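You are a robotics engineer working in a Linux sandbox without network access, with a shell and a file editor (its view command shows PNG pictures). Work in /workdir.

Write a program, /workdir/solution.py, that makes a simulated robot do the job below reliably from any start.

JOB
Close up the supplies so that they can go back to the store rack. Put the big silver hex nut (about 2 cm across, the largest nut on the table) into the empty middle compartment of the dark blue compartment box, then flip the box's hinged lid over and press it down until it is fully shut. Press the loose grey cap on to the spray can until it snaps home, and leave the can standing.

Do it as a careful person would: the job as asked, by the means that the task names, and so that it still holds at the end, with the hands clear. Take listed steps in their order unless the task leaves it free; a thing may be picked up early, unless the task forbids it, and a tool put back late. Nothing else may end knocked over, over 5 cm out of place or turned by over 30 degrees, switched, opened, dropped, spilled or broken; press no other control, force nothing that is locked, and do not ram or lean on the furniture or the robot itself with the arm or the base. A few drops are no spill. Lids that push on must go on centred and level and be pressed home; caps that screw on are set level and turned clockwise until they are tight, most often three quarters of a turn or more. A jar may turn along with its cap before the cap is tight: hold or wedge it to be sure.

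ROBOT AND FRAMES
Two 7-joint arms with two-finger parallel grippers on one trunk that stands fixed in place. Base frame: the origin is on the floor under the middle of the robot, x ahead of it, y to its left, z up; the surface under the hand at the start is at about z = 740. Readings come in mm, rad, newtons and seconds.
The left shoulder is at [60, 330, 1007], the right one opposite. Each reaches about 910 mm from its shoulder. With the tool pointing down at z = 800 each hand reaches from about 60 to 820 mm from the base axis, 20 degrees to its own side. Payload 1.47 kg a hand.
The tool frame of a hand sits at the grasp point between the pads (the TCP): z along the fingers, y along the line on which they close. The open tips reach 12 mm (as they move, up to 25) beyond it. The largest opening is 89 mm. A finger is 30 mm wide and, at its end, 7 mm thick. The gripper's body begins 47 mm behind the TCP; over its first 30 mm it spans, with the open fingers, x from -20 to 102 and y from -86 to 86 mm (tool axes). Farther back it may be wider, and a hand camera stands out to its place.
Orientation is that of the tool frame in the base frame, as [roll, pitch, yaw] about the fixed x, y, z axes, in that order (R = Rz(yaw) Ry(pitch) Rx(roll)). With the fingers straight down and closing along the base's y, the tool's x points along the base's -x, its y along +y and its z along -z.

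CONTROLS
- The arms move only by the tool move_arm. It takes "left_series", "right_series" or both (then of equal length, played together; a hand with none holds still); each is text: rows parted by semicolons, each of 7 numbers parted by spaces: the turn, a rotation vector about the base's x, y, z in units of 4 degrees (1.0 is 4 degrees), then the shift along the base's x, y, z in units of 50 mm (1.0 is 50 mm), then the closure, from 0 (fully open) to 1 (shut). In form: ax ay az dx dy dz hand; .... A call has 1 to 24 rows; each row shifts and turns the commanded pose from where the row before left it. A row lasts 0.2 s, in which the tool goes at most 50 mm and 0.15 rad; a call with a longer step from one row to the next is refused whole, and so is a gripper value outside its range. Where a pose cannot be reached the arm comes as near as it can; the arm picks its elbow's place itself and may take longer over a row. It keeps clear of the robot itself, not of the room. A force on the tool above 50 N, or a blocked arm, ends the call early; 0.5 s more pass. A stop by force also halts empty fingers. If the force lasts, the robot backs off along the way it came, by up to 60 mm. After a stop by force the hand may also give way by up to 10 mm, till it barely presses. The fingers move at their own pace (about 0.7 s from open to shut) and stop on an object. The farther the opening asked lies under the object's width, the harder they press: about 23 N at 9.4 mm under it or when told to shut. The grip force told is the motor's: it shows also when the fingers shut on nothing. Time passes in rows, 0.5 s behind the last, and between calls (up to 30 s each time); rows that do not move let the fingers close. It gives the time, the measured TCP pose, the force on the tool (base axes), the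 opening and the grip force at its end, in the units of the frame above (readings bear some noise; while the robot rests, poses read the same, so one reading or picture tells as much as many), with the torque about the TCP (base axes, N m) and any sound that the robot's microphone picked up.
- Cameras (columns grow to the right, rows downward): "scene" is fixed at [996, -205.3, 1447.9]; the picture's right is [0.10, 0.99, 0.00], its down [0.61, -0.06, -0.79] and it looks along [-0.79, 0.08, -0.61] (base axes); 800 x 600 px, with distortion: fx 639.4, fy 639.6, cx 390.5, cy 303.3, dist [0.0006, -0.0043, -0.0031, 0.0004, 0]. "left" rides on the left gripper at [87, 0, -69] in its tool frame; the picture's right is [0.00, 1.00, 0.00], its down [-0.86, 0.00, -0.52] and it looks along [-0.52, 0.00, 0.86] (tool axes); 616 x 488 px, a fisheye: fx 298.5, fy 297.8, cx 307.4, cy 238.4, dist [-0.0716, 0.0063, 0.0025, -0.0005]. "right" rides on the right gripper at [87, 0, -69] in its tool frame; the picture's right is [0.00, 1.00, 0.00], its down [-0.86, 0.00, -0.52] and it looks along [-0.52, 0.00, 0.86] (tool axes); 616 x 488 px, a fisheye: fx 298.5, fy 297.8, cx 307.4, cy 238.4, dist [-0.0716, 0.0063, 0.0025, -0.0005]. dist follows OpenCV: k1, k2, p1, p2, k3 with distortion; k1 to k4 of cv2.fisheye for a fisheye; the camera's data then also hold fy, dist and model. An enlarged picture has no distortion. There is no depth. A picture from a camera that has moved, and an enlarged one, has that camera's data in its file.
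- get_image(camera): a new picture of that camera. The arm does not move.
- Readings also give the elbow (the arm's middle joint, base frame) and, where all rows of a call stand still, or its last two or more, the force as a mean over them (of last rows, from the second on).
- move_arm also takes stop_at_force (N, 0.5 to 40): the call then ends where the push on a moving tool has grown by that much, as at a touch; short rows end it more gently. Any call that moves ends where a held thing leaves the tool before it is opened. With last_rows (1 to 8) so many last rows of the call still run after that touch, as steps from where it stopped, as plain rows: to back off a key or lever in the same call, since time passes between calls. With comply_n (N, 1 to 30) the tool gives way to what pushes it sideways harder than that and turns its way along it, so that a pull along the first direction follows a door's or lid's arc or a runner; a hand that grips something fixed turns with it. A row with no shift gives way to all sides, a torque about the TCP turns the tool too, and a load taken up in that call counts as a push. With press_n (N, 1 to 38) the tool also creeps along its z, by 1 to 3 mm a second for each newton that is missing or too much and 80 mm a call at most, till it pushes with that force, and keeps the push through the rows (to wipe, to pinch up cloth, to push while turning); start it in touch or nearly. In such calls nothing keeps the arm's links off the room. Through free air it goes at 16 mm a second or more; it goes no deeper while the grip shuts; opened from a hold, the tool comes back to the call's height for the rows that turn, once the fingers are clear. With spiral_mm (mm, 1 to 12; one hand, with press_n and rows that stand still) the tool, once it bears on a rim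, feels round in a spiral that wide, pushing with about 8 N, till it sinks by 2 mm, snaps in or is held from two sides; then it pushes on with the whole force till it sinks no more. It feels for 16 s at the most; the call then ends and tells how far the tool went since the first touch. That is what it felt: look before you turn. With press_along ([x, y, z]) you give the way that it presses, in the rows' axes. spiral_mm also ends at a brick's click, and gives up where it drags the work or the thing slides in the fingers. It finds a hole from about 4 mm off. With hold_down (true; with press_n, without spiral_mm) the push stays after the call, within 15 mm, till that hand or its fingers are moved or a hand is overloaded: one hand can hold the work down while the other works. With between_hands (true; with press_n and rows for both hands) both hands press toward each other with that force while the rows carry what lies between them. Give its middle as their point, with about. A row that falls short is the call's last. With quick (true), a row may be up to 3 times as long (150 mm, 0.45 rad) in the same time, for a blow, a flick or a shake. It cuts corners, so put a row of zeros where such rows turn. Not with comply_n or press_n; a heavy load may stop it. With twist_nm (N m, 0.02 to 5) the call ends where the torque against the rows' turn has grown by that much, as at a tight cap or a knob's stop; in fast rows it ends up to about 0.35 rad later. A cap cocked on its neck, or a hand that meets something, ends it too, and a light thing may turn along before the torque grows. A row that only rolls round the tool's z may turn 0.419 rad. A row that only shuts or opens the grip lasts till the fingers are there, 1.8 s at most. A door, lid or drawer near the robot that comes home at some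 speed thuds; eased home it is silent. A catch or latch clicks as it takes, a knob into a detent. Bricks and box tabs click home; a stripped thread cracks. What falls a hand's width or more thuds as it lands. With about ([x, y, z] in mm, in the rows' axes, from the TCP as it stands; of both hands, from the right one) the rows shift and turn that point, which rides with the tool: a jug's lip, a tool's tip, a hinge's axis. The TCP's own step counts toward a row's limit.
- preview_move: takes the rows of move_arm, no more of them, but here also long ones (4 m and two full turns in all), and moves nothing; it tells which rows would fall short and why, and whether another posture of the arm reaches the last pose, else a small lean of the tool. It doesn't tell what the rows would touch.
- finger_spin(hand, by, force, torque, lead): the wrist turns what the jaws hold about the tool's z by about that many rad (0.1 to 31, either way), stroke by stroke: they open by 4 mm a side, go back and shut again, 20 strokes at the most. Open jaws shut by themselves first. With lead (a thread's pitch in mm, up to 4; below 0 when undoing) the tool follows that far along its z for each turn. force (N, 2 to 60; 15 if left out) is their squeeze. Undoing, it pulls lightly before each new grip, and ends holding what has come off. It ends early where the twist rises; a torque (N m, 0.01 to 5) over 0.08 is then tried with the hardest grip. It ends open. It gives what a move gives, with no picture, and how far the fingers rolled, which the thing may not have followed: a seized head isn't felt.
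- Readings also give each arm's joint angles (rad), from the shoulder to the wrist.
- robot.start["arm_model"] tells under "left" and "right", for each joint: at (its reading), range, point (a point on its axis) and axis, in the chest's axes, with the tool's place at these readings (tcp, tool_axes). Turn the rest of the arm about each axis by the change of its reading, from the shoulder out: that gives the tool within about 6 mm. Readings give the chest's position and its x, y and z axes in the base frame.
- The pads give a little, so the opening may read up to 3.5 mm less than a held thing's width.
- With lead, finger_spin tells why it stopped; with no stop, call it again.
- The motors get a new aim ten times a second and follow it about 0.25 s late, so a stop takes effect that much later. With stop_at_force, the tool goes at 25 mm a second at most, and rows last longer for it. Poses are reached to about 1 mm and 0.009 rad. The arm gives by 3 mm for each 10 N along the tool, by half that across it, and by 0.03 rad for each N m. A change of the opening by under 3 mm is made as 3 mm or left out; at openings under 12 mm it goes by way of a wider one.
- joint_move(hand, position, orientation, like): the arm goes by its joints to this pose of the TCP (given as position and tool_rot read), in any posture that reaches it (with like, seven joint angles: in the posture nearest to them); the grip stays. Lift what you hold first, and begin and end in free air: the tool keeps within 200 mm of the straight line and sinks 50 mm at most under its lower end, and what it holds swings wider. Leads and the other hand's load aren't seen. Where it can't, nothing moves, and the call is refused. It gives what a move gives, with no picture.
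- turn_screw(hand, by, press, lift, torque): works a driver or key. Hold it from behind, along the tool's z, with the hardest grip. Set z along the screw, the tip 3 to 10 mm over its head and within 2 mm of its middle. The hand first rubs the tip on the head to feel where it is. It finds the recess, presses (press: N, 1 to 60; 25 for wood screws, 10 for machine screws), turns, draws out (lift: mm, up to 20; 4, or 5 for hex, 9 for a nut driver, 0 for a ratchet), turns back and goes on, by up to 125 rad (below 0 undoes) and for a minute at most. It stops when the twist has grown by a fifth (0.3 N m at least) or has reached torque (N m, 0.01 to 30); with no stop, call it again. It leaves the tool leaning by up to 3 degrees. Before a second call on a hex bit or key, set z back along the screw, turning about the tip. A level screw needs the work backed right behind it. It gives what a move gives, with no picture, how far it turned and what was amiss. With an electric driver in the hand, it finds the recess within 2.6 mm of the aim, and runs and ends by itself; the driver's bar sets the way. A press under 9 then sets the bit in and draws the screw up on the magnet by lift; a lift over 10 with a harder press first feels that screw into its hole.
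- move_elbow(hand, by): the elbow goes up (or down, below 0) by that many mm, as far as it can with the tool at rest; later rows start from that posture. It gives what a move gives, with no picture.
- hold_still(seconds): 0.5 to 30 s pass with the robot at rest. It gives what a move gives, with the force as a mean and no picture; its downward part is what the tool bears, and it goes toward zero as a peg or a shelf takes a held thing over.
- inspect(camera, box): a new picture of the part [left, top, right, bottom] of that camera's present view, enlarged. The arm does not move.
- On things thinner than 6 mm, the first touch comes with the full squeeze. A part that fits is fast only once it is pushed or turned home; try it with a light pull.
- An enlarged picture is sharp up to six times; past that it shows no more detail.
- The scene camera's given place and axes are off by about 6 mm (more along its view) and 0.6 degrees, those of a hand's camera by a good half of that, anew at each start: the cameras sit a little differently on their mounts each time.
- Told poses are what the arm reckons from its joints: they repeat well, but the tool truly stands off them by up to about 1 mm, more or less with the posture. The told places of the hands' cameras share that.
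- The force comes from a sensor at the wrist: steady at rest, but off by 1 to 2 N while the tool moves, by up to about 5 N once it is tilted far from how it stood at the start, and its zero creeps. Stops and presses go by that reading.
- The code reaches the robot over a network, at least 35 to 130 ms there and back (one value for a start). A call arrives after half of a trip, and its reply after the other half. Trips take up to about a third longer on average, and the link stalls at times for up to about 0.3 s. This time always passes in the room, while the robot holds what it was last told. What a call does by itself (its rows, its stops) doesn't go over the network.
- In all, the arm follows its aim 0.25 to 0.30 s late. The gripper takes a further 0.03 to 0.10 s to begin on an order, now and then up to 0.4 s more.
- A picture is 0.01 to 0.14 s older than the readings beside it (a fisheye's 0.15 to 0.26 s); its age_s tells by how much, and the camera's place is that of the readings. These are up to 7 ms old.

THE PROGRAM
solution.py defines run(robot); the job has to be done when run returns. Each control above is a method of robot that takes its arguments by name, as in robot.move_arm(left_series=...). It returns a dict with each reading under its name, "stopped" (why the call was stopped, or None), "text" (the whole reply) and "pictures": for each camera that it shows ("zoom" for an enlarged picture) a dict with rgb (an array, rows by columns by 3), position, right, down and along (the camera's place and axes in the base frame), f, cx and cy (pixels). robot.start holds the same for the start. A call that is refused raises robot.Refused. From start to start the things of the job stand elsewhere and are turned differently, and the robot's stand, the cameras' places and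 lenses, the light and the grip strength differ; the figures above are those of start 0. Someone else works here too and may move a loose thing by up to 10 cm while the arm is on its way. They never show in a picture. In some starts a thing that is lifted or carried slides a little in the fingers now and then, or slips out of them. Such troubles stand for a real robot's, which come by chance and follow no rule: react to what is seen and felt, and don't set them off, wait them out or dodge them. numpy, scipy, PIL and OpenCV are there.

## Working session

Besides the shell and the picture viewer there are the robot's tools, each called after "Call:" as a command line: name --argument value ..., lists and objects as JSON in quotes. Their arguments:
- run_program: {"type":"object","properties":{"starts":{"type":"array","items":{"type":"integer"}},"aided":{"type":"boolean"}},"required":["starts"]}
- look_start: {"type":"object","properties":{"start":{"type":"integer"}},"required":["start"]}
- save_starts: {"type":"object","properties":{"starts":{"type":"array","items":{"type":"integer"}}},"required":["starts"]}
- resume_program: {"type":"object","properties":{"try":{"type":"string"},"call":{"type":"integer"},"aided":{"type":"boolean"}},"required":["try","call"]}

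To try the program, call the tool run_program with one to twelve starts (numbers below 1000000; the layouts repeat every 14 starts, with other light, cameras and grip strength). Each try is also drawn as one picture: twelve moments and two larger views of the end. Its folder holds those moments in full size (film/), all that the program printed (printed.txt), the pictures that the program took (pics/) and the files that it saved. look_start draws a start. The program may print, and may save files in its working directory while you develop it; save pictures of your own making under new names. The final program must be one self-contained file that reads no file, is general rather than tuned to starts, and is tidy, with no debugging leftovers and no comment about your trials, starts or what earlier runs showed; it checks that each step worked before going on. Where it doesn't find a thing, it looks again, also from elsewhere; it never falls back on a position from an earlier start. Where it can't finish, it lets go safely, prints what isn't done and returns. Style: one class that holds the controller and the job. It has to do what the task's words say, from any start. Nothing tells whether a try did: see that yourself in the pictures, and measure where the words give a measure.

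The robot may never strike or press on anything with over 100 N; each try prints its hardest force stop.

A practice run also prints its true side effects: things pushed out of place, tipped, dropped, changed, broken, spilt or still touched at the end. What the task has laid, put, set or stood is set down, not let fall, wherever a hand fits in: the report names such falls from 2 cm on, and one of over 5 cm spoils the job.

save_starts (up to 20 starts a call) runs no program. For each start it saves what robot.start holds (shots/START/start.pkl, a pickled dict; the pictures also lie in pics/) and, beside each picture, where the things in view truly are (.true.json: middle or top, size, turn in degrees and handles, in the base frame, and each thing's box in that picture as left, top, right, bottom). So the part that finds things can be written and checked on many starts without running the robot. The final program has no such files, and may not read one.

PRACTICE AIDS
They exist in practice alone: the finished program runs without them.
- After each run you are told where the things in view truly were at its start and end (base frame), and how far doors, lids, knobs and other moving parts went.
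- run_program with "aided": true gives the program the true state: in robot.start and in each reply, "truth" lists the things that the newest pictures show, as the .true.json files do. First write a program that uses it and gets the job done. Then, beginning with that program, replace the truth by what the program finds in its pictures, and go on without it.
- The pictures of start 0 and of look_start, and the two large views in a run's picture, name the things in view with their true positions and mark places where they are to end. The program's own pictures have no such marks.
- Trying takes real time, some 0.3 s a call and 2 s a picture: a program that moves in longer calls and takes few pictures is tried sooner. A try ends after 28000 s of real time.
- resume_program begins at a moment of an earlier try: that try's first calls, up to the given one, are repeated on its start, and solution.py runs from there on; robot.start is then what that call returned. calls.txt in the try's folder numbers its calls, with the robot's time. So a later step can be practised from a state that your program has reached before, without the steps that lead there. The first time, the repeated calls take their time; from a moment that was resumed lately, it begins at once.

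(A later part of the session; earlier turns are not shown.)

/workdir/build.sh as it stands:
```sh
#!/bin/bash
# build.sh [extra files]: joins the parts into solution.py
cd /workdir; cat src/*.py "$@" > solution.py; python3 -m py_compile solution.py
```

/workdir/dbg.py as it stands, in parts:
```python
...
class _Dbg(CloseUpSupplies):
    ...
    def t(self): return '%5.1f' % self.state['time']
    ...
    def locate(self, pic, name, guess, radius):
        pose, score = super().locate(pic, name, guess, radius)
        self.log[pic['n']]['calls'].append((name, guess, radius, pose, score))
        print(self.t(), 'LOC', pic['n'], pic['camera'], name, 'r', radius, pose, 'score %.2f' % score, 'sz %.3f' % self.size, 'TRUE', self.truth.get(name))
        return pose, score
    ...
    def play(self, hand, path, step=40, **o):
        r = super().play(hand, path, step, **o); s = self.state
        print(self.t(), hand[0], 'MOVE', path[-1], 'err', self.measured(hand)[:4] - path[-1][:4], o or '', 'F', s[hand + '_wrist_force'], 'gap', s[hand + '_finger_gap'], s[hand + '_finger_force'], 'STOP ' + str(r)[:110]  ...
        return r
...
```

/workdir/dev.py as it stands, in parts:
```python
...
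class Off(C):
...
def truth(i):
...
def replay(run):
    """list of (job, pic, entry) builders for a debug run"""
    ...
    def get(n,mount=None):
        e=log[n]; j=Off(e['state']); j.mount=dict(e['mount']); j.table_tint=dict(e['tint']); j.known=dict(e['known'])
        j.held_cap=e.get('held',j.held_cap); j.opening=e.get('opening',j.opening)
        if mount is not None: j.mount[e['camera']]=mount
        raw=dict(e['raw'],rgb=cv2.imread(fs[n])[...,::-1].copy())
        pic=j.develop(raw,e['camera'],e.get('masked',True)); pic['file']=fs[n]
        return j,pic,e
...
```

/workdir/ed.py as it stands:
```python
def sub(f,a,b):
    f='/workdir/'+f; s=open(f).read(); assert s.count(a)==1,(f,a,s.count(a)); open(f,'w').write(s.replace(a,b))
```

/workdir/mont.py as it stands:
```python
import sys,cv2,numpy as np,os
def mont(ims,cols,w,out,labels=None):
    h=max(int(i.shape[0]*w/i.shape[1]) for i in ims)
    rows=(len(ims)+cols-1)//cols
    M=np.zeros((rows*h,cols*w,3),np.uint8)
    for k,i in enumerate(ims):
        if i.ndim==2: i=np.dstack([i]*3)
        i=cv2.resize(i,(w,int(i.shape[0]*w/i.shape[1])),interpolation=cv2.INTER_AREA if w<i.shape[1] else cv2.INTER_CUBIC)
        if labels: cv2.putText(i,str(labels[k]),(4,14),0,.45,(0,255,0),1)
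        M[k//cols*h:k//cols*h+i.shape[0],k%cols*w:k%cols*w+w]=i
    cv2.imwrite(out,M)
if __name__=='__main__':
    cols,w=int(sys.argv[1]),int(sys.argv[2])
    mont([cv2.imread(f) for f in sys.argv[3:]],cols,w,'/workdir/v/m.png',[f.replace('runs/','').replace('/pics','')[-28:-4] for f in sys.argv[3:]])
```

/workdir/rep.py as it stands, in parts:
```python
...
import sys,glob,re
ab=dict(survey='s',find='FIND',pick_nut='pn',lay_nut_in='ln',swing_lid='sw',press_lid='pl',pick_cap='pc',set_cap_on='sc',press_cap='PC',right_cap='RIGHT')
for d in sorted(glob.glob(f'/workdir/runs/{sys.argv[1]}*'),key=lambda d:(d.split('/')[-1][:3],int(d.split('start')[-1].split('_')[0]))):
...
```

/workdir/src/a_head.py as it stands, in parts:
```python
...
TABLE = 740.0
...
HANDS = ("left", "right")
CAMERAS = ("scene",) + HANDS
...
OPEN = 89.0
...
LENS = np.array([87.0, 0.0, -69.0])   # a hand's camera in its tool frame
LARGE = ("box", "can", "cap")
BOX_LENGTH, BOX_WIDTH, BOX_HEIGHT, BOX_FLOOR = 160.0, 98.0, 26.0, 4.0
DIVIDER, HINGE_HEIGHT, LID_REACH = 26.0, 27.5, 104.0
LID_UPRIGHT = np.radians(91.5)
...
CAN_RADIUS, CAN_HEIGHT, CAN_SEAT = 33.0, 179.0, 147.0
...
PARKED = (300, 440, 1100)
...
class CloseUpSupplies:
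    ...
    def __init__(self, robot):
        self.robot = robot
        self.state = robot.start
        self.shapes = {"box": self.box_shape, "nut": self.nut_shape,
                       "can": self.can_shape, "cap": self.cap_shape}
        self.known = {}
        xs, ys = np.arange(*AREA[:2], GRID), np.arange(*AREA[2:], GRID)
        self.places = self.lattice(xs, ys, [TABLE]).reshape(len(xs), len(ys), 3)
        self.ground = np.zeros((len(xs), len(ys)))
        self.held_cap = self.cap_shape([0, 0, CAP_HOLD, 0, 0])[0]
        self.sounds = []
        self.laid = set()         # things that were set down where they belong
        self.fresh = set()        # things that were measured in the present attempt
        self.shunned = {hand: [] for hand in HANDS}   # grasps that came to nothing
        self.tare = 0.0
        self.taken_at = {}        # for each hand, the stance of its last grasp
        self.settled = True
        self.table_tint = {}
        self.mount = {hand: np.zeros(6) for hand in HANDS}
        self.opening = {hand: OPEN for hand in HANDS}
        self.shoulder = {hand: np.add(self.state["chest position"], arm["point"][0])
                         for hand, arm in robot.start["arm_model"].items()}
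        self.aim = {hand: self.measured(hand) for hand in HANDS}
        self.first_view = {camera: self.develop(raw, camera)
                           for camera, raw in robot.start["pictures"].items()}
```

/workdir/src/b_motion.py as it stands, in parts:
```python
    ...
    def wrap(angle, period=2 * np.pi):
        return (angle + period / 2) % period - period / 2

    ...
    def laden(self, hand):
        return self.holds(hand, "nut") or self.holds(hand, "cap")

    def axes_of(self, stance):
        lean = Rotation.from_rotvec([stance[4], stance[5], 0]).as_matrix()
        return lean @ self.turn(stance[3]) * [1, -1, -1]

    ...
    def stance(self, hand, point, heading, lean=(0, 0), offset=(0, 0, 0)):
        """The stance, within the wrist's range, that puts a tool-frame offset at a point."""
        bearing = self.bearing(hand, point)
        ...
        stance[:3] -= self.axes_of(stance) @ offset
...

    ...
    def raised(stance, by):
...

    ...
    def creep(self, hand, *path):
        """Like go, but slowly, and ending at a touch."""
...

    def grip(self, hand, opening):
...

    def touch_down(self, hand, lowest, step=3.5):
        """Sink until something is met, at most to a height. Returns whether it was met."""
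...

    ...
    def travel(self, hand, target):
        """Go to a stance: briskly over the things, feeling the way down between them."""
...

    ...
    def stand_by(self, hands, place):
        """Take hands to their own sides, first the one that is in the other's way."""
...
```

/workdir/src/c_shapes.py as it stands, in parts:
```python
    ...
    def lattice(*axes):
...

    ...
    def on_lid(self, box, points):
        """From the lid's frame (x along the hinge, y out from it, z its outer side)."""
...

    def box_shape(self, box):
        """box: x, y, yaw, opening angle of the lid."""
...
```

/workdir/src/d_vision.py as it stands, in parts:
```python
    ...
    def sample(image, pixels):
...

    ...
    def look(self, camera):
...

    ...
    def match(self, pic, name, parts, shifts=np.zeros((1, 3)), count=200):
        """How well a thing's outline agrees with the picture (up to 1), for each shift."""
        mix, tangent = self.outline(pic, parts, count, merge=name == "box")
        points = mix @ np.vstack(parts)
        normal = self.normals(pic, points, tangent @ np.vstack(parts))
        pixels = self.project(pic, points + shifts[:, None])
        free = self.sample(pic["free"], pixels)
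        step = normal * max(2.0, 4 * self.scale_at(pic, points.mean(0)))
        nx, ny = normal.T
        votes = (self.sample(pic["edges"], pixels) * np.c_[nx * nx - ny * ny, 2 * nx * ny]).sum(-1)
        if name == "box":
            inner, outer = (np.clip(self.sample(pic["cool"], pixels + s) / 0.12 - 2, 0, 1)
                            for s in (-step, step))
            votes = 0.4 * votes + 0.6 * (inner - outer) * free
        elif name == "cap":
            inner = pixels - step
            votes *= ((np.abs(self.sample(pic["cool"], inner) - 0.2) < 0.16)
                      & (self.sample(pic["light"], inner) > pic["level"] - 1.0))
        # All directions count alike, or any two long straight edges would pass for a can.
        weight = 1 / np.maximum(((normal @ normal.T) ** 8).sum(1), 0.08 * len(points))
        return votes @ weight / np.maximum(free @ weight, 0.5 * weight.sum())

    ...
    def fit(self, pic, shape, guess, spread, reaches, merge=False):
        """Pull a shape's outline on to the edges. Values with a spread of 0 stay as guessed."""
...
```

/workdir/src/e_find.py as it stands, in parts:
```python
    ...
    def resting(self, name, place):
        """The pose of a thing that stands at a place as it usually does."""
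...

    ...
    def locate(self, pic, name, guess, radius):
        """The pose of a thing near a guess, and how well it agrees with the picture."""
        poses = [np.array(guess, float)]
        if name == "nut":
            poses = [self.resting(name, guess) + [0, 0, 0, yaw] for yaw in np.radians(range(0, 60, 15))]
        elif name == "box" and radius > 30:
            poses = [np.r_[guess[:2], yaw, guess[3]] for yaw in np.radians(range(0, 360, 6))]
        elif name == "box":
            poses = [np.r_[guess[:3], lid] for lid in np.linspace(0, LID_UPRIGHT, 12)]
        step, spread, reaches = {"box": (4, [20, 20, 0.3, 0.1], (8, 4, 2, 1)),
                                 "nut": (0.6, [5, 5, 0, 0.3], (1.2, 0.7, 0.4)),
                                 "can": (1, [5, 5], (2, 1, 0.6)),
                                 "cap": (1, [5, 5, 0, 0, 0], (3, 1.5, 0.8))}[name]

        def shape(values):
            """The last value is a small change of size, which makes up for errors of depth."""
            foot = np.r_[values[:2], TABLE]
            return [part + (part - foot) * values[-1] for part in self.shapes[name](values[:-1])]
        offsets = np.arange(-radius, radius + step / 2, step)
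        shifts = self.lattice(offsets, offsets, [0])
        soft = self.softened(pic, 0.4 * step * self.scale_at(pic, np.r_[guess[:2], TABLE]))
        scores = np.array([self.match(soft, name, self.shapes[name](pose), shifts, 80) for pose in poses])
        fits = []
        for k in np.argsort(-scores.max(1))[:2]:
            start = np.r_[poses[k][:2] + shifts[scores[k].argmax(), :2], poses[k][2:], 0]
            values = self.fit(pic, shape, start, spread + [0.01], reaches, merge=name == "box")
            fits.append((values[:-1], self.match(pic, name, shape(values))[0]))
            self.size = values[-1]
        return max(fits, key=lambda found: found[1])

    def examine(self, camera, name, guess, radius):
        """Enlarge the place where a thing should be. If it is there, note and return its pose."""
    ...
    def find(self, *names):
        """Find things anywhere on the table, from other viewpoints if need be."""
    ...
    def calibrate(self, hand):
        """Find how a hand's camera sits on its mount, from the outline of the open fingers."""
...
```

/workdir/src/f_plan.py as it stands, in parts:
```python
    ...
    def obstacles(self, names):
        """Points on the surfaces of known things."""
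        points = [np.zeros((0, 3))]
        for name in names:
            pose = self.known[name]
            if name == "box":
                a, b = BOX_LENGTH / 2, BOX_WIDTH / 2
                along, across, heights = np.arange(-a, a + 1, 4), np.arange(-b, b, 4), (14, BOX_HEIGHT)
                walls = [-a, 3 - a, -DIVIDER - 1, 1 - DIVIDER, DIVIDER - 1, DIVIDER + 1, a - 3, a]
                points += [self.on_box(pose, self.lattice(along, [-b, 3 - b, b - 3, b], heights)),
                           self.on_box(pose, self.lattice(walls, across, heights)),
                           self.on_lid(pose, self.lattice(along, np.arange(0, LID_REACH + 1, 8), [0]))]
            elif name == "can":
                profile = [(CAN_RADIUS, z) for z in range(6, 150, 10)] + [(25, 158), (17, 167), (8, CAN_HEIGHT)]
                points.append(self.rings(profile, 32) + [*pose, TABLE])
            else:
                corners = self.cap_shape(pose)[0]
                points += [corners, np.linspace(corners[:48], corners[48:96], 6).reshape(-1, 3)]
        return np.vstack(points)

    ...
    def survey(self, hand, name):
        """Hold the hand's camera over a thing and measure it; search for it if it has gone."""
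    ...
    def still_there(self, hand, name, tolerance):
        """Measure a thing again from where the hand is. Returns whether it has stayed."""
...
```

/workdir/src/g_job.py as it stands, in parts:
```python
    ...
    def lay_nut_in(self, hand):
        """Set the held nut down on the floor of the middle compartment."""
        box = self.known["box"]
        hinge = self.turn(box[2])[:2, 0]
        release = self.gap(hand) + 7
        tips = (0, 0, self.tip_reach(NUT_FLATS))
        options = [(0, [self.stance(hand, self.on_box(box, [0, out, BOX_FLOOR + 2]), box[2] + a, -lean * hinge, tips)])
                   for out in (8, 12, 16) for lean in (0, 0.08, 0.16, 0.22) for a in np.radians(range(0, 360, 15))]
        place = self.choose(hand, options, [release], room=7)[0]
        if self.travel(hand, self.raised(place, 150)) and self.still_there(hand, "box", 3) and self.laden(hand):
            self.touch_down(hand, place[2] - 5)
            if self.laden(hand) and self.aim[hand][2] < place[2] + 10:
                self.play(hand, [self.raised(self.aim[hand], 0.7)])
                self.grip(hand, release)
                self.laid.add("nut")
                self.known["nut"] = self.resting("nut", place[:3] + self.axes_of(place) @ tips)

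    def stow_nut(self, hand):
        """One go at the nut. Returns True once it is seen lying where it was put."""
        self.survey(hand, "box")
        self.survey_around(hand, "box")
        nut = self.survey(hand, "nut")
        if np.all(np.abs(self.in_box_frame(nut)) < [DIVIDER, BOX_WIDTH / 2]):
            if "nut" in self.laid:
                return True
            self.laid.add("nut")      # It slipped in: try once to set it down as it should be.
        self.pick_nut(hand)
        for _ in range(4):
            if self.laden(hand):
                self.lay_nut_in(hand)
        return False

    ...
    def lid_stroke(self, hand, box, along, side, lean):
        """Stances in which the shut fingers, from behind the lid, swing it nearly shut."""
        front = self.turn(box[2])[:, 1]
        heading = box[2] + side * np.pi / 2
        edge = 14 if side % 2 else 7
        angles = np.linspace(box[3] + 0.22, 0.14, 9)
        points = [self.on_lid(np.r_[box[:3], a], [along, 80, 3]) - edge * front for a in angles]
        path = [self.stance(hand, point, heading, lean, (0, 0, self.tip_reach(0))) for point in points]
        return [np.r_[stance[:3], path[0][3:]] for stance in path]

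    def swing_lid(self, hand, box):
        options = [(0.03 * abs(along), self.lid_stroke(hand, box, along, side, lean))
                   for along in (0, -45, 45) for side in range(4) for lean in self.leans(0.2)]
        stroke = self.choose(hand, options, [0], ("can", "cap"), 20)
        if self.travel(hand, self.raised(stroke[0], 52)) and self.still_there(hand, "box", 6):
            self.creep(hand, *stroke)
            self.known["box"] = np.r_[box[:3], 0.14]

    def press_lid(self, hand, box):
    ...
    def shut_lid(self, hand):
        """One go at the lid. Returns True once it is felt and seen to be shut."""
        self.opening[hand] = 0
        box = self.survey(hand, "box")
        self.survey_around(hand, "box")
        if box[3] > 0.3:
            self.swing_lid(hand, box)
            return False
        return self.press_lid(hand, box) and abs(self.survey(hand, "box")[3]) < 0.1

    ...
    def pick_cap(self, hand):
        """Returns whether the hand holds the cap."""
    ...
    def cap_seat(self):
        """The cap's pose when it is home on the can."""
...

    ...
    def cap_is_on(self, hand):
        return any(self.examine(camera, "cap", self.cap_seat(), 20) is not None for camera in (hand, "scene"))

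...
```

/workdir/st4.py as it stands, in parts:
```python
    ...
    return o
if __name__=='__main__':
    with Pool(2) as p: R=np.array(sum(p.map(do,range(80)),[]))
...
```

```bash
cd /workdir && python3 - <<'E'
from ed import sub
sub('src/d_vision.py','''        elif name == "cap":
            inner = pixels - step
            votes *= ((np.abs(self.sample(pic["cool"], inner) - 0.2) < 0.16)
                      & (self.sample(pic["light"], inner) > pic["level"] - 1.0))
        # All directions count alike, or any two long straight edges would pass for a can.
        weight = 1 / np.maximum(((normal @ normal.T) ** 8).sum(1), 0.08 * len(points))
''','''        elif name == "cap" and points[:, 2].min() < TABLE + CAN_SEAT / 2:
            cool, light = (self.sample(pic[key], pixels - step) for key in ("cool", "light"))
            votes *= np.interp(cool, [-0.02, 0.04, 0.2, 0.3], [0, 1, 1, 0]) * (light > pic["level"] - 1.1)
        elif name == "can":
            # All directions count alike, or any two long straight edges would pass for it.
            weight /= np.maximum(((normal @ normal.T) ** 8).sum(1), 0.08 * len(points))
''')
sub('src/d_vision.py','''        if name == "box":
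            inner, outer''','''        weight = np.ones(len(points))
        if name == "box":
            inner, outer''')
E
cat > st5.py <<'E'
from dev import *
from multiprocessing import Pool
def do(r):
    out=[]; log,get=replay(r); T=truth(int(r.split('start')[1])); swung=False
    for n,e in enumerate(log):
        for name,guess,radius,pose,score in e['calls']:
            if name=='box' and np.linalg.norm(pose[:2]-T['box'][:2])<25 and score>.5:
                j,pic,_=get(n); s=[]
                for yaw,lid in((0,1.6),(0,0),(np.pi,1.6)):
                    def shape(v):
                        foot=np.r_[v[:2],TABLE]; return [p+(p-foot)*v[-1] for p in j.box_shape(v[:-1])]
                    v=j.fit(pic,shape,np.r_[pose[:2],T['box'][2]+yaw,lid,0],[20,20,.3,.1,.01],(8,4,2,1),True); s.append(j.match(pic,'box',shape(v))[0])
                p2,s2=j.locate(pic,'box',guess,radius)
                out.append((r,n,e['camera'],swung,np.round(s,2),round(p2[3],2),round(s2,2),round(j.wrap(p2[2]-T['box'][2]),2),radius))
        swung|='swing_lid' in e['by']
    return out
if __name__=='__main__':
    runs=[d.split('/')[-1] for d in sorted(glob.glob('runs/01[34]_*'))]
    with Pool(2) as p: R=sum(p.map(do,runs),[])
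    f=lambda v:np.percentile(v,[0,5,50,95,100],axis=0).T.round(2)
    for sw in(False,True):
        X=[r for r in R if r[3]==sw]; print(sw,len(X),f([r[4] for r in X]),'lid',f([r[5] for r in X]),'yaw',f([r[7] for r in X]))
        for r in sorted(X,key=lambda r:r[4][int(sw)]-max(r[4][1-int(sw)],r[4][2]))[:5]: print('  ',*r)
E
OMP_NUM_THREADS=1 python3 st5.py
```

```text
False 131 [[0.56 0.7  0.86 0.92 0.96]
 [0.42 0.67 0.8  0.86 0.98]
 [0.3  0.33 0.37 0.62 0.68]] lid [-0.08 -0.01  1.6   1.62  1.63] yaw [-0.03 -0.01  0.    0.01  0.06]
   014_start17 11 right False [0.85 0.98 0.55] 1.61 0.85 0.0 40
   013_start10 11 right False [0.86 0.98 0.55] 1.61 0.86 -0.0 40
   013_start6 25 right False [0.59 0.69 0.63] -0.01 0.56 0.0 20
   013_start10 16 scene False [0.82 0.9  0.55] -0.02 0.9 -0.01 20
   013_start3 11 right False [0.83 0.91 0.55] 1.61 0.85 0.0 40
True 37 [[0.38 0.42 0.49 0.57 0.68]
 [0.77 0.81 0.93 0.96 0.98]
 [0.36 0.41 0.5  0.56 0.78]] lid [-0.01 -0.01  0.02  0.19  0.2 ] yaw [-0.01 -0.01  0.    0.01  0.01]
   013_start5 31 scene True [0.68 0.98 0.78] 0.01 0.98 0.01 20
   014_start20 24 right True [0.51 0.79 0.42] 0.16 0.79 0.0 30
   014_start6 24 right True [0.5  0.82 0.41] 0.17 0.82 0.0 30
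   013_start9 29 right True [0.55 0.89 0.47] 0.01 0.89 -0.0 20
   013_start8 26 right True [0.42 0.77 0.36] 0.17 0.77 0.0 20
```

```bash
cd /workdir && python3 - <<'E'
from ed import sub
sub('src/e_find.py','''        fits = []
        for k in np.argsort(-scores.max(1))[:2]:
''','''        # A shut box's outline largely fits an open one too, but not the other way round.
        favour = np.array([0.12 * pose[3] if name == "box" else 0 for pose in poses])
        fits = []
        for k in np.argsort(-scores.max(1) - favour)[:2]:
''')
sub('src/e_find.py','''            fits.append((values[:-1], self.match(pic, name, shape(values))[0]))
            self.size = values[-1]
        return max(fits, key=lambda found: found[1])
''','''            fits.append((values[:-1], self.match(pic, name, shape(values))[0], favour[k]))
        return max(fits, key=lambda found: found[1] + found[2])[:2]
''')
sub('dbg.py',"'sz %.3f' % self.size, ","")
sub('src/f_plan.py','''                           self.on_lid(pose, self.lattice(along, np.arange(0, LID_REACH + 1, 8), [0]))]''','''                           self.on_lid([*pose[:3], LID_UPRIGHT], self.lattice(along, range(0, 105, 8), [0]))]''')
sub('src/f_plan.py','"""Points on the surfaces of known things."""','"""Points on the surfaces of things; the lid is taken to stand open."""')
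sub('src/a_head.py','DIVIDER, HINGE_HEIGHT, LID_REACH = 26.0, 27.5, 104.0','DIVIDER, HINGE_HEIGHT = 26.0, 27.5')
sub('src/g_job.py','np.linspace(box[3] + 0.22,','np.linspace(LID_UPRIGHT + 0.22,')
sub('src/g_job.py','''        if self.travel(hand, self.raised(stroke[0], 52)) and self.still_there(hand, "box", 6):
            self.creep(hand, *stroke)
            self.known["box"] = np.r_[box[:3], 0.14]
''','''        if self.travel(hand, self.raised(stroke[0], 52)) and self.still_there(hand, "box", 6):
            self.creep(hand, *stroke)
''')
sub('src/g_job.py','''        if box[3] > 0.3:
            self.swing_lid(hand, box)
            return False
        return self.press_lid''','''        self.swing_lid(hand, box)
        box = self.survey(hand, "box")
        return box[3] < 0.3 and self.press_lid''')
sub('src/g_job.py','''        return any(self.examine(camera, "cap", self.cap_seat(), 20) is not None for camera in (hand, "scene"))''','''        return self.examine(hand, "cap", self.cap_seat(), 12) is not None''')
sub('src/g_job.py','''            if "nut" in self.laid:
                return True
            self.laid.add("nut")      # It''','''            if self.nut_laid:
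                return True
            self.nut_laid = True      # It''')
sub('src/g_job.py','self.laid.add("nut")','self.nut_laid = True')
sub('src/a_head.py','self.laid = set()         # things that were set down where they belong','self.nut_laid = False')
E
OMP_NUM_THREADS=1 python3 st5.py | grep -A0 -E "lid|^   "; grep -n "laid" src/*.py
```

```text
 [0.3  0.33 0.37 0.62 0.68]] lid [1.54 1.59 1.6  1.62 1.63] yaw [-0.03 -0.01  0.    0.01  0.06]
   014_start17 11 right False [0.85 0.98 0.55] 1.61 0.85 0.0 40
   013_start10 11 right False [0.86 0.98 0.55] 1.61 0.86 -0.0 40
   013_start6 25 right False [0.59 0.69 0.63] 1.63 0.61 0.03 20
   013_start10 16 scene False [0.82 0.9  0.55] 1.61 0.82 -0.01 20
   013_start3 11 right False [0.83 0.91 0.55] 1.61 0.85 0.0 40
--
 [0.36 0.41 0.5  0.56 0.78]] lid [-0.01 -0.01  0.02  0.19  0.2 ] yaw [-0.01 -0.01  0.    0.01  0.01]
   013_start5 31 scene True [0.68 0.98 0.78] 0.01 0.98 0.01 20
   014_start20 24 right True [0.51 0.79 0.42] 0.16 0.79 0.0 30
   014_start6 24 right True [0.5  0.82 0.41] 0.17 0.82 0.0 30
   013_start9 29 right True [0.55 0.89 0.47] 0.01 0.89 -0.0 20
   013_start8 26 right True [0.42 0.77 0.36] 0.17 0.77 0.0 20
src/a_head.py:63:        self.nut_laid = False
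src/g_job.py:73:                self.nut_laid = True
src/g_job.py:82:            if self.nut_laid:
src/g_job.py:84:            self.nut_laid = True      # It slipped in: try once to set it down as it should be.
```

```bash
cd /workdir && python3 - <<'E'
from ed import sub
sub('src/g_job.py','''        if self.travel(hand, self.raised(place, 150)) and self.still_there(hand, "box", 3) and self.laden(hand):
            self.touch_down(hand, place[2] - 5)
            if self.laden(hand) and self.aim[hand][2] < place[2] + 10:
                self.play(hand, [self.raised(self.aim[hand], 0.7)])
                self.grip(hand, release)
                self.nut_laid = True
                self.known["nut"] = self.resting("nut", place[:3] + self.axes_of(place) @ tips)
''','''        if not (self.travel(hand, self.raised(place, 150)) and self.still_there(hand, "box", 3) and self.laden(hand)):
            return False
        self.touch_down(hand, place[2] - 5)
        if not self.laden(hand) or self.aim[hand][2] > place[2] + 10:
            return False
        self.play(hand, [self.raised(self.aim[hand], 0.7)])
        self.grip(hand, release)
        self.known["nut"] = self.resting("nut", place[:3] + self.axes_of(place) @ tips)
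        return True
''')
sub('src/g_job.py','on the floor of the middle compartment."""','in the middle compartment. Returns whether it was let go there."""')
sub('src/g_job.py','                self.lay_nut_in(hand)\n','                self.nut_laid = self.lay_nut_in(hand)\n')
E
cat > x_drop.py <<'E'
def _main(j):
    h='left'
    for k in HANDS: j.calibrate(k)
    j.find(*LARGE); j.stand_by(['right'],PARKED)
    rng=np.random.default_rng(int(abs(j.mount[h][0])*1e4))
    for k in range(6):
        j.survey(h,'can'); j.survey(h,'cap')
        if not j.pick_cap(h): return
        d=j.known['cap'][:2]-j.known['can']; off=rng.uniform(12,60); d*=off/np.linalg.norm(d)
        j.travel(h,j.stance(h,np.r_[j.known['can']+d,1005],j.aim[h][3])); j.grip(h,OPEN); j.robot.hold_still(seconds=4)
        j.truth.clear(); [j.look(c) for c in CAMERAS]; t=j.truth.get('cap'); print('DROP',round(off),t,'can',j.truth.get('can'))
        if t is None: return
        if t[4]>10 or t[2]>800:
            for dx,a in((0,0),(60,1),(0,-1)):
                j.travel(h,j.stance(h,np.r_[t[0],t[1],1074],j.aim[h][3]+a,offset=LENS+[dx-20,0,0]))
                j.examine(h,'cap',j.resting('cap',t),20)
            j.examine('scene','cap',j.resting('cap',t),20)
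            return
        j.known['cap']=j.resting('cap',t)
E
./build.sh dbg.py x_drop.py
```

```text
(no output)
```

Call:
run_program --starts '[3,9,10,8]' --aided true

```text
start 3: the program ran to its end; ended at 50 s after 46 calls; force stops 0; side effects: none; picture: runs/015_start3/film.png
truly, at the start (base frame, mm): nut middle [484.0, 161.0, 744.0], turned 17.0 degrees; parts organiser top [438.0, -467.0, 743.0], turned -130.0 degrees; organiser lid middle [399.0, -435.0, 818.0], turned to 91.8 degrees (shut 0.0, open 92.0); spray can middle [501.0, -30.0, 829.0], turned -65.0 degrees; terminal block middle [455.0, -435.0, 748.0], turned -131.0 degrees; parts organiser middle [438.0, -467.0, 753.0], turned -130.0 degrees; terminal block middle [476.0, -425.0, 750.0], turned -120.0 degrees; terminal block middle [457.0, -405.0, 748.0], turned -159.0 degrees; terminal block middle [481.0, -444.0, 750.0], turned -132.0 degrees; terminal block middle [411.0, -500.0, 750.0], turned -151.0 degrees; terminal block middle [387.0, -502.0, 750.0], turned -143.0 degrees; terminal block middle [413.0, -518.0, 750.0], turned -137.0 degrees; terminal block middle [434.0, -521.0, 750.0], turned -120.0 degrees; terminal block middle [504.0, -443.0, 750.0], turned -105.0 degrees; plastic offcut middle [538.0, -379.0, 746.0], turned 151.0 degrees; sensor mount plate middle [575.0, -460.0, 746.0], turned -96.0 degrees
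truly, at the end (base frame, mm): nut middle [484.0, 161.0, 744.0], turned 17.0 degrees; parts organiser top [438.0, -467.0, 743.0], turned -130.0 degrees; organiser lid middle [399.0, -435.0, 818.0], turned to 91.8 degrees (shut 0.0, open 92.0); spray can middle [501.0, -30.0, 829.0], turned -65.0 degrees; hook-and-loop roll middle [624.0, -140.0, 747.0], turned -90.0 degrees; machine screw middle [689.0, 24.0, 744.0], turned 19.0 degrees; machine screw middle [691.0, 10.0, 744.0], turned 20.0 degrees; machine screw middle [685.0, 57.0, 744.0], turned 138.0 degrees; machine screw middle [678.0, 85.0, 744.0], turned -78.0 degrees; machine screw middle [701.0, 38.0, 744.0], turned -37.0 degrees; machine screw middle [702.0, 52.0, 744.0], turned -43.0 degrees; zip bag middle [704.0, -48.0, 742.0], its own corners [[661.0, -27.0, 740.0], [663.0, -71.0, 740.0], [748.0, -67.0, 740.0], [746.0, -24.0, 740.0]], 100% lying open; machine screw middle [705.0, 63.0, 744.0], turned -58.0 degrees; machine screw middle [681.0, 123.0, 744.0], turned 158.0 degrees; machine screw middle [693.0, 112.0, 744.0], turned 24.0 degrees; machine screw middle [703.0, 94.0, 744.0], turned 122.0 degrees
truly, parts that move: organiser lid turns from 0 (shut) to 92 (open) degrees: 91.8 at the start, 91.8 to 91.8 on the way, 91.8 at the end; sanding drum turns from 0 (shut) to 360 (open) degrees: 0 at the start, 0 to 0 on the way, 0 at the end; rotary tool switch slides from 0 (shut) to 8 (open) mm: 0 at the start, 0 to 0 on the way, 0 at the end; tape lock slides from 0 (shut) to 6 (open) mm: 0 at the start, 0 to 0 on the way, 0 at the end

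start 9: the program ran to its end; ended at 52 s after 48 calls; force stops 0; side effects: none; picture: runs/015_start9/film.png
truly, at the start (base frame, mm): nut middle [393.0, -277.0, 744.0], turned 164.0 degrees; parts organiser top [358.0, -206.0, 743.0], turned -168.0 degrees; organiser lid middle [348.0, -157.0, 818.0], turned to 91.8 degrees (shut 0.0, open 92.0); spray can middle [457.0, 43.0, 829.0], turned -124.0 degrees; terminal block middle [425.0, -228.0, 750.0], turned -143.0 degrees; terminal block middle [322.0, -246.0, 750.0], turned -158.0 degrees; terminal block middle [406.0, -215.0, 750.0], turned -170.0 degrees; terminal block middle [308.0, -231.0, 750.0], turned -175.0 degrees; terminal block middle [414.0, -196.0, 750.0], turned -158.0 degrees; parts organiser middle [358.0, -206.0, 753.0], turned -168.0 degrees; terminal block middle [316.0, -215.0, 750.0], turned 171.0 degrees; terminal block middle [392.0, -191.0, 748.0], turned -169.0 degrees; lid middle [430.0, 180.0, 766.0], turned -90.0 degrees; terminal block middle [296.0, -202.0, 750.0], turned 179.0 degrees; terminal block middle [411.0, -168.0, 748.0], turned 163.0 degrees; terminal block middle [304.0, -183.0, 750.0], turned -177.0 degrees
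truly, at the end (base frame, mm): nut middle [393.0, -277.0, 744.0], turned 164.0 degrees; parts organiser top [358.0, -206.0, 743.0], turned -168.0 degrees; organiser lid middle [348.0, -157.0, 818.0], turned to 91.8 degrees (shut 0.0, open 92.0); spray can middle [457.0, 43.0, 829.0], turned -124.0 degrees; wire offcut middle [598.0, 180.0, 741.0], turned 128.0 degrees; marker pen middle [550.0, 245.0, 749.0], turned -20.0 degrees; machine screw middle [678.0, 35.0, 744.0], turned -78.0 degrees; machine screw middle [681.0, 73.0, 744.0], turned 158.0 degrees; machine screw middle [693.0, 62.0, 744.0], turned 24.0 degrees; terminal block middle [411.0, -168.0, 748.0], turned 163.0 degrees; machine screw middle [685.0, 7.0, 744.0], turned 138.0 degrees; plastic offcut middle [595.0, 286.0, 746.0], turned 84.0 degrees; machine screw middle [702.0, 44.0, 744.0], turned 122.0 degrees; machine screw middle [689.0, -26.0, 744.0], turned 19.0 degrees; machine screw middle [702.0, 3.0, 744.0], turned -43.0 degrees; machine screw middle [705.0, 13.0, 744.0], turned -58.0 degrees
truly, parts that move: organiser lid turns from 0 (shut) to 92 (open) degrees: 91.8 at the start, 91.8 to 91.8 on the way, 91.8 at the end; tape lock slides from 0 (shut) to 6 (open) mm: 0 at the start, 0 to 0 on the way, 0 at the end; sanding drum turns from 0 (shut) to 360 (open) degrees: 0 at the start, 0 to 0 on the way, 0 at the end; rotary tool switch slides from 0 (shut) to 8 (open) mm: 0 at the start, 0 to 0 on the way, 0 at the end

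start 10: the program crashed; ended at 53 s after 46 calls; force stops 0; side effects: none; picture: runs/015_start10/film.png
truly, at the start (base frame, mm): nut middle [334.0, -104.0, 744.0], turned 153.0 degrees; parts organiser top [352.0, -215.0, 743.0], turned 49.0 degrees; organiser lid middle [390.0, -248.0, 818.0], turned to 91.8 degrees (shut 0.0, open 92.0); spray can middle [330.0, 8.0, 829.0], turned 139.0 degrees; plastic offcut middle [488.0, -379.0, 746.0], turned 151.0 degrees; terminal block middle [332.0, -277.0, 748.0], turned 19.0 degrees; lid middle [380.0, 230.0, 766.0], turned -90.0 degrees; glue gun switch middle [552.0, -235.0, 773.0], slid to 0.0 (shut 0.0, open 8.0); terminal block middle [334.0, -247.0, 748.0], turned 48.0 degrees; terminal block middle [313.0, -257.0, 750.0], turned 59.0 degrees; terminal block middle [409.0, -202.0, 750.0], turned 40.0 degrees; parts organiser middle [352.0, -215.0, 753.0], turned 49.0 degrees; terminal block middle [308.0, -237.0, 750.0], turned 47.0 degrees; terminal block middle [404.0, -181.0, 750.0], turned 36.0 degrees; terminal block middle [380.0, -183.0, 750.0], turned 28.0 degrees; terminal block middle [285.0, -237.0, 750.0], turned 73.0 degrees
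truly, at the end (base frame, mm): nut middle [334.0, -104.0, 744.0], turned 153.0 degrees; parts organiser top [352.0, -215.0, 743.0], turned 49.0 degrees; organiser lid middle [390.0, -248.0, 818.0], turned to 91.8 degrees (shut 0.0, open 92.0); spray can middle [330.0, 8.0, 829.0], turned 139.0 degrees; lid middle [416.0, 335.0, 774.0], turned 86.0 degrees; sanding drum middle [512.0, 403.0, 761.0], turned to 0.0 degrees (shut 0.0, open 360.0); marker pen middle [501.0, 294.0, 749.0], turned -20.0 degrees; rotary tool middle [505.0, 498.0, 761.0], turned -86.0 degrees; plastic offcut middle [545.0, 336.0, 746.0], turned 84.0 degrees; fresh-cut side panel middle [594.0, 471.0, 746.0], turned -88.0 degrees; wire offcut middle [548.0, 230.0, 741.0], turned 128.0 degrees; nut driver middle [660.0, 480.0, 755.0], turned -93.0 degrees; cross screwdriver middle [710.0, 480.0, 755.0], turned -85.0 degrees; plastic offcut middle [564.0, 651.0, 746.0], turned -50.0 degrees; terminal block middle [332.0, -277.0, 748.0], turned 19.0 degrees; terminal block middle [313.0, -257.0, 750.0], turned 59.0 degrees
truly, parts that move: organiser lid turns from 0 (shut) to 92 (open) degrees: 91.8 at the start, 91.8 to 91.8 on the way, 91.8 at the end; glue gun switch slides from 0 (shut) to 8 (open) mm: 0 at the start, 0 to 0 on the way, 0 at the end; sanding drum turns from 0 (shut) to 360 (open) degrees: 0 at the start, 0 to 0 on the way, 0 at the end; rotary tool switch slides from 0 (shut) to 8 (open) mm: 0 at the start, 0 to 0 on the way, 0 at the end; tape hook slides from 0 (shut) to 58 (open) mm: -0 at the start, -0 to -0 on the way, -0 at the end; tape lock slides from 0 (shut) to 6 (open) mm: 0 at the start, 0 to 0 on the way, 0 at the end
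                                                                                                                                                                                                                                                                                                                                                                                                                                                                                                                                                                                                                                                                                                                                                                                                                                                                                                                                                                                                                                                                                                                                                                                                                                                                                                                                                                                                                                                                                                                                                                                                                                   
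Traceback (most recent call last):
  File "solution.py", line 1184, in run
    try: _main(j) if '_main' in globals() else j.run()
         ~~~~~^^^
  File "solution.py", line 1202, in _main
    j.examine(h,'cap',j.resting('cap',t),20)
                      ~~~~~~~~~^^^^^^^^^
  File "solution.py", line 579, in resting
    in_box = "box" in self.known and np.all(np.abs(self.in_box_frame(place)) < [BOX_LENGTH / 2, BOX_WIDTH / 2])
                                                   ~~~~~~~~~~~~~~~~~^^^^^^^
  File "solution.py", line 252, in in_box_frame
    return (place[..., :2] - box[:2]) @ self.turn(box[2])[:2, :2]
            ~~~~~^^^^^^^^^
TypeError: tuple indices must be integers or slices, not tuple

start 8: the program crashed; ended at 49 s after 46 calls; force stops 0; side effects: none; picture: runs/015_start8/film.png
truly, at the start (base frame, mm): nut middle [492.0, -67.0, 744.0], turned -79.0 degrees; parts organiser top [303.0, -441.0, 743.0], turned -85.0 degrees; organiser lid middle [253.0, -445.0, 818.0], turned to 91.8 degrees (shut 0.0, open 92.0); spray can middle [335.0, -109.0, 829.0], turned -145.0 degrees; terminal block middle [321.0, -494.0, 750.0], turned -92.0 degrees; terminal block middle [338.0, -482.0, 750.0], turned -75.0 degrees; terminal block middle [307.0, -484.0, 750.0], turned -106.0 degrees; terminal block middle [291.0, -502.0, 750.0], turned -98.0 degrees; terminal block middle [273.0, -492.0, 750.0], turned -94.0 degrees; parts organiser middle [303.0, -441.0, 753.0], turned -85.0 degrees; terminal block middle [318.0, -395.0, 750.0], turned -87.0 degrees; terminal block middle [293.0, -406.0, 748.0], turned -86.0 degrees; terminal block middle [300.0, -384.0, 750.0], turned -75.0 degrees; terminal block middle [333.0, -378.0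, 750.0], turned -61.0 degrees; terminal block middle [272.0, -383.0, 748.0], turned -115.0 degrees; lid middle [430.0, 180.0, 766.0], turned -90.0 degrees
truly, at the end (base frame, mm): nut middle [492.0, -67.0, 744.0], turned -79.0 degrees; parts organiser top [303.0, -441.0, 743.0], turned -85.0 degrees; organiser lid middle [253.0, -445.0, 818.0], turned to 91.8 degrees (shut 0.0, open 92.0); spray can middle [335.0, -109.0, 829.0], turned -145.0 degrees; lid middle [467.0, 187.0, 766.0], turned 27.0 degrees; marker pen middle [550.0, 245.0, 749.0], turned -20.0 degrees; sanding drum middle [562.0, 353.0, 761.0], turned to 0.0 degrees (shut 0.0, open 360.0); plastic offcut middle [595.0, 286.0, 746.0], turned 84.0 degrees; rotary tool middle [555.0, 448.0, 761.0], turned -86.0 degrees; fresh-cut side panel middle [644.0, 421.0, 746.0], turned -88.0 degrees; terminal block middle [307.0, -484.0, 750.0], turned -106.0 degrees; parts organiser middle [303.0, -441.0, 753.0], turned -85.0 degrees; terminal block middle [293.0, -406.0, 748.0], turned -86.0 degrees; terminal block middle [318.0, -395.0, 750.0], turned -87.0 degrees; terminal block middle [300.0, -384.0, 750.0], turned -75.0 degrees; terminal block middle [338.0, -482.0, 750.0], turned -75.0 degrees
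truly, parts that move: organiser lid turns from 0 (shut) to 92 (open) degrees: 91.8 at the start, 91.8 to 91.8 on the way, 91.8 at the end; sanding drum turns from 0 (shut) to 360 (open) degrees: 0 at the start, 0 to 0 on the way, 0 at the end; rotary tool switch slides from 0 (shut) to 8 (open) mm: 0 at the start, 0 to 0 on the way, 0 at the end; tape lock slides from 0 (shut) to 6 (open) mm: 0 at the start, 0 to 0 on the way, 0 at the end
                                                                                                                                                                                                                                                                                                                                                                                                                                                                                                                                                                                                                                                                                                                                                                                                                                                                                                                                                                                                                                                                                                                                                                                                                                                                                                                                                                                                                                                                                                                                                                                                                                   
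Traceback (most recent call last):
  File "solution.py", line 1184, in run
    try: _main(j) if '_main' in globals() else j.run()
         ~~~~~^^^
  File "solution.py", line 1202, in _main
    j.examine(h,'cap',j.resting('cap',t),20)
                      ~~~~~~~~~^^^^^^^^^
  File "solution.py", line 579, in resting
    in_box = "box" in self.known and np.all(np.abs(self.in_box_frame(place)) < [BOX_LENGTH / 2, BOX_WIDTH / 2])
                                                   ~~~~~~~~~~~~~~~~~^^^^^^^
  File "solution.py", line 252, in in_box_frame
    return (place[..., :2] - box[:2]) @ self.turn(box[2])[:2, :2]
            ~~~~~^^^^^^^^^
TypeError: tuple indices must be integers or slices, not tuple
```

```bash
cd /workdir && grep -A30 DROP runs/015*/printed.txt | grep -E "DROP|LOC.* cap" | sed 's/  */ /g; s/runs.015_//; s/.printed.txt//' | cut -c1-150
```

```text
start10:DROP 31 (416.0, 335.0, 774.0, 1.5, 162) can (330.0, 8.0, 829.0, 2.43, 0)
start3:DROP 34 None can (501.0, -30.0, 829.0, -1.13, 0)
start8:DROP 38 (467.0, 187.0, 766.0, 0.47, 180) can (335.0, -109.0, 829.0, -2.53, 0)
start9:DROP 29 None can (457.0, 43.0, 829.0, -2.16, 0)
```

```bash
cd /workdir && python3 - <<'E'
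import glob,cv2
from mont import mont
ims=[];lab=[]
for s in (3,9,10,8):
    fs=sorted(glob.glob(f'runs/015_start{s}/pics/*.png'))
    for c in('scene','left'):
        f=[f for f in fs if c in f][-1]; ims.append((255*(cv2.imread(f)/255.)**.7).astype('uint8')); lab.append(f'{s} {c}')
mont(ims,4,400,'v/m.png',lab)
E
```

```text
(no output)
```

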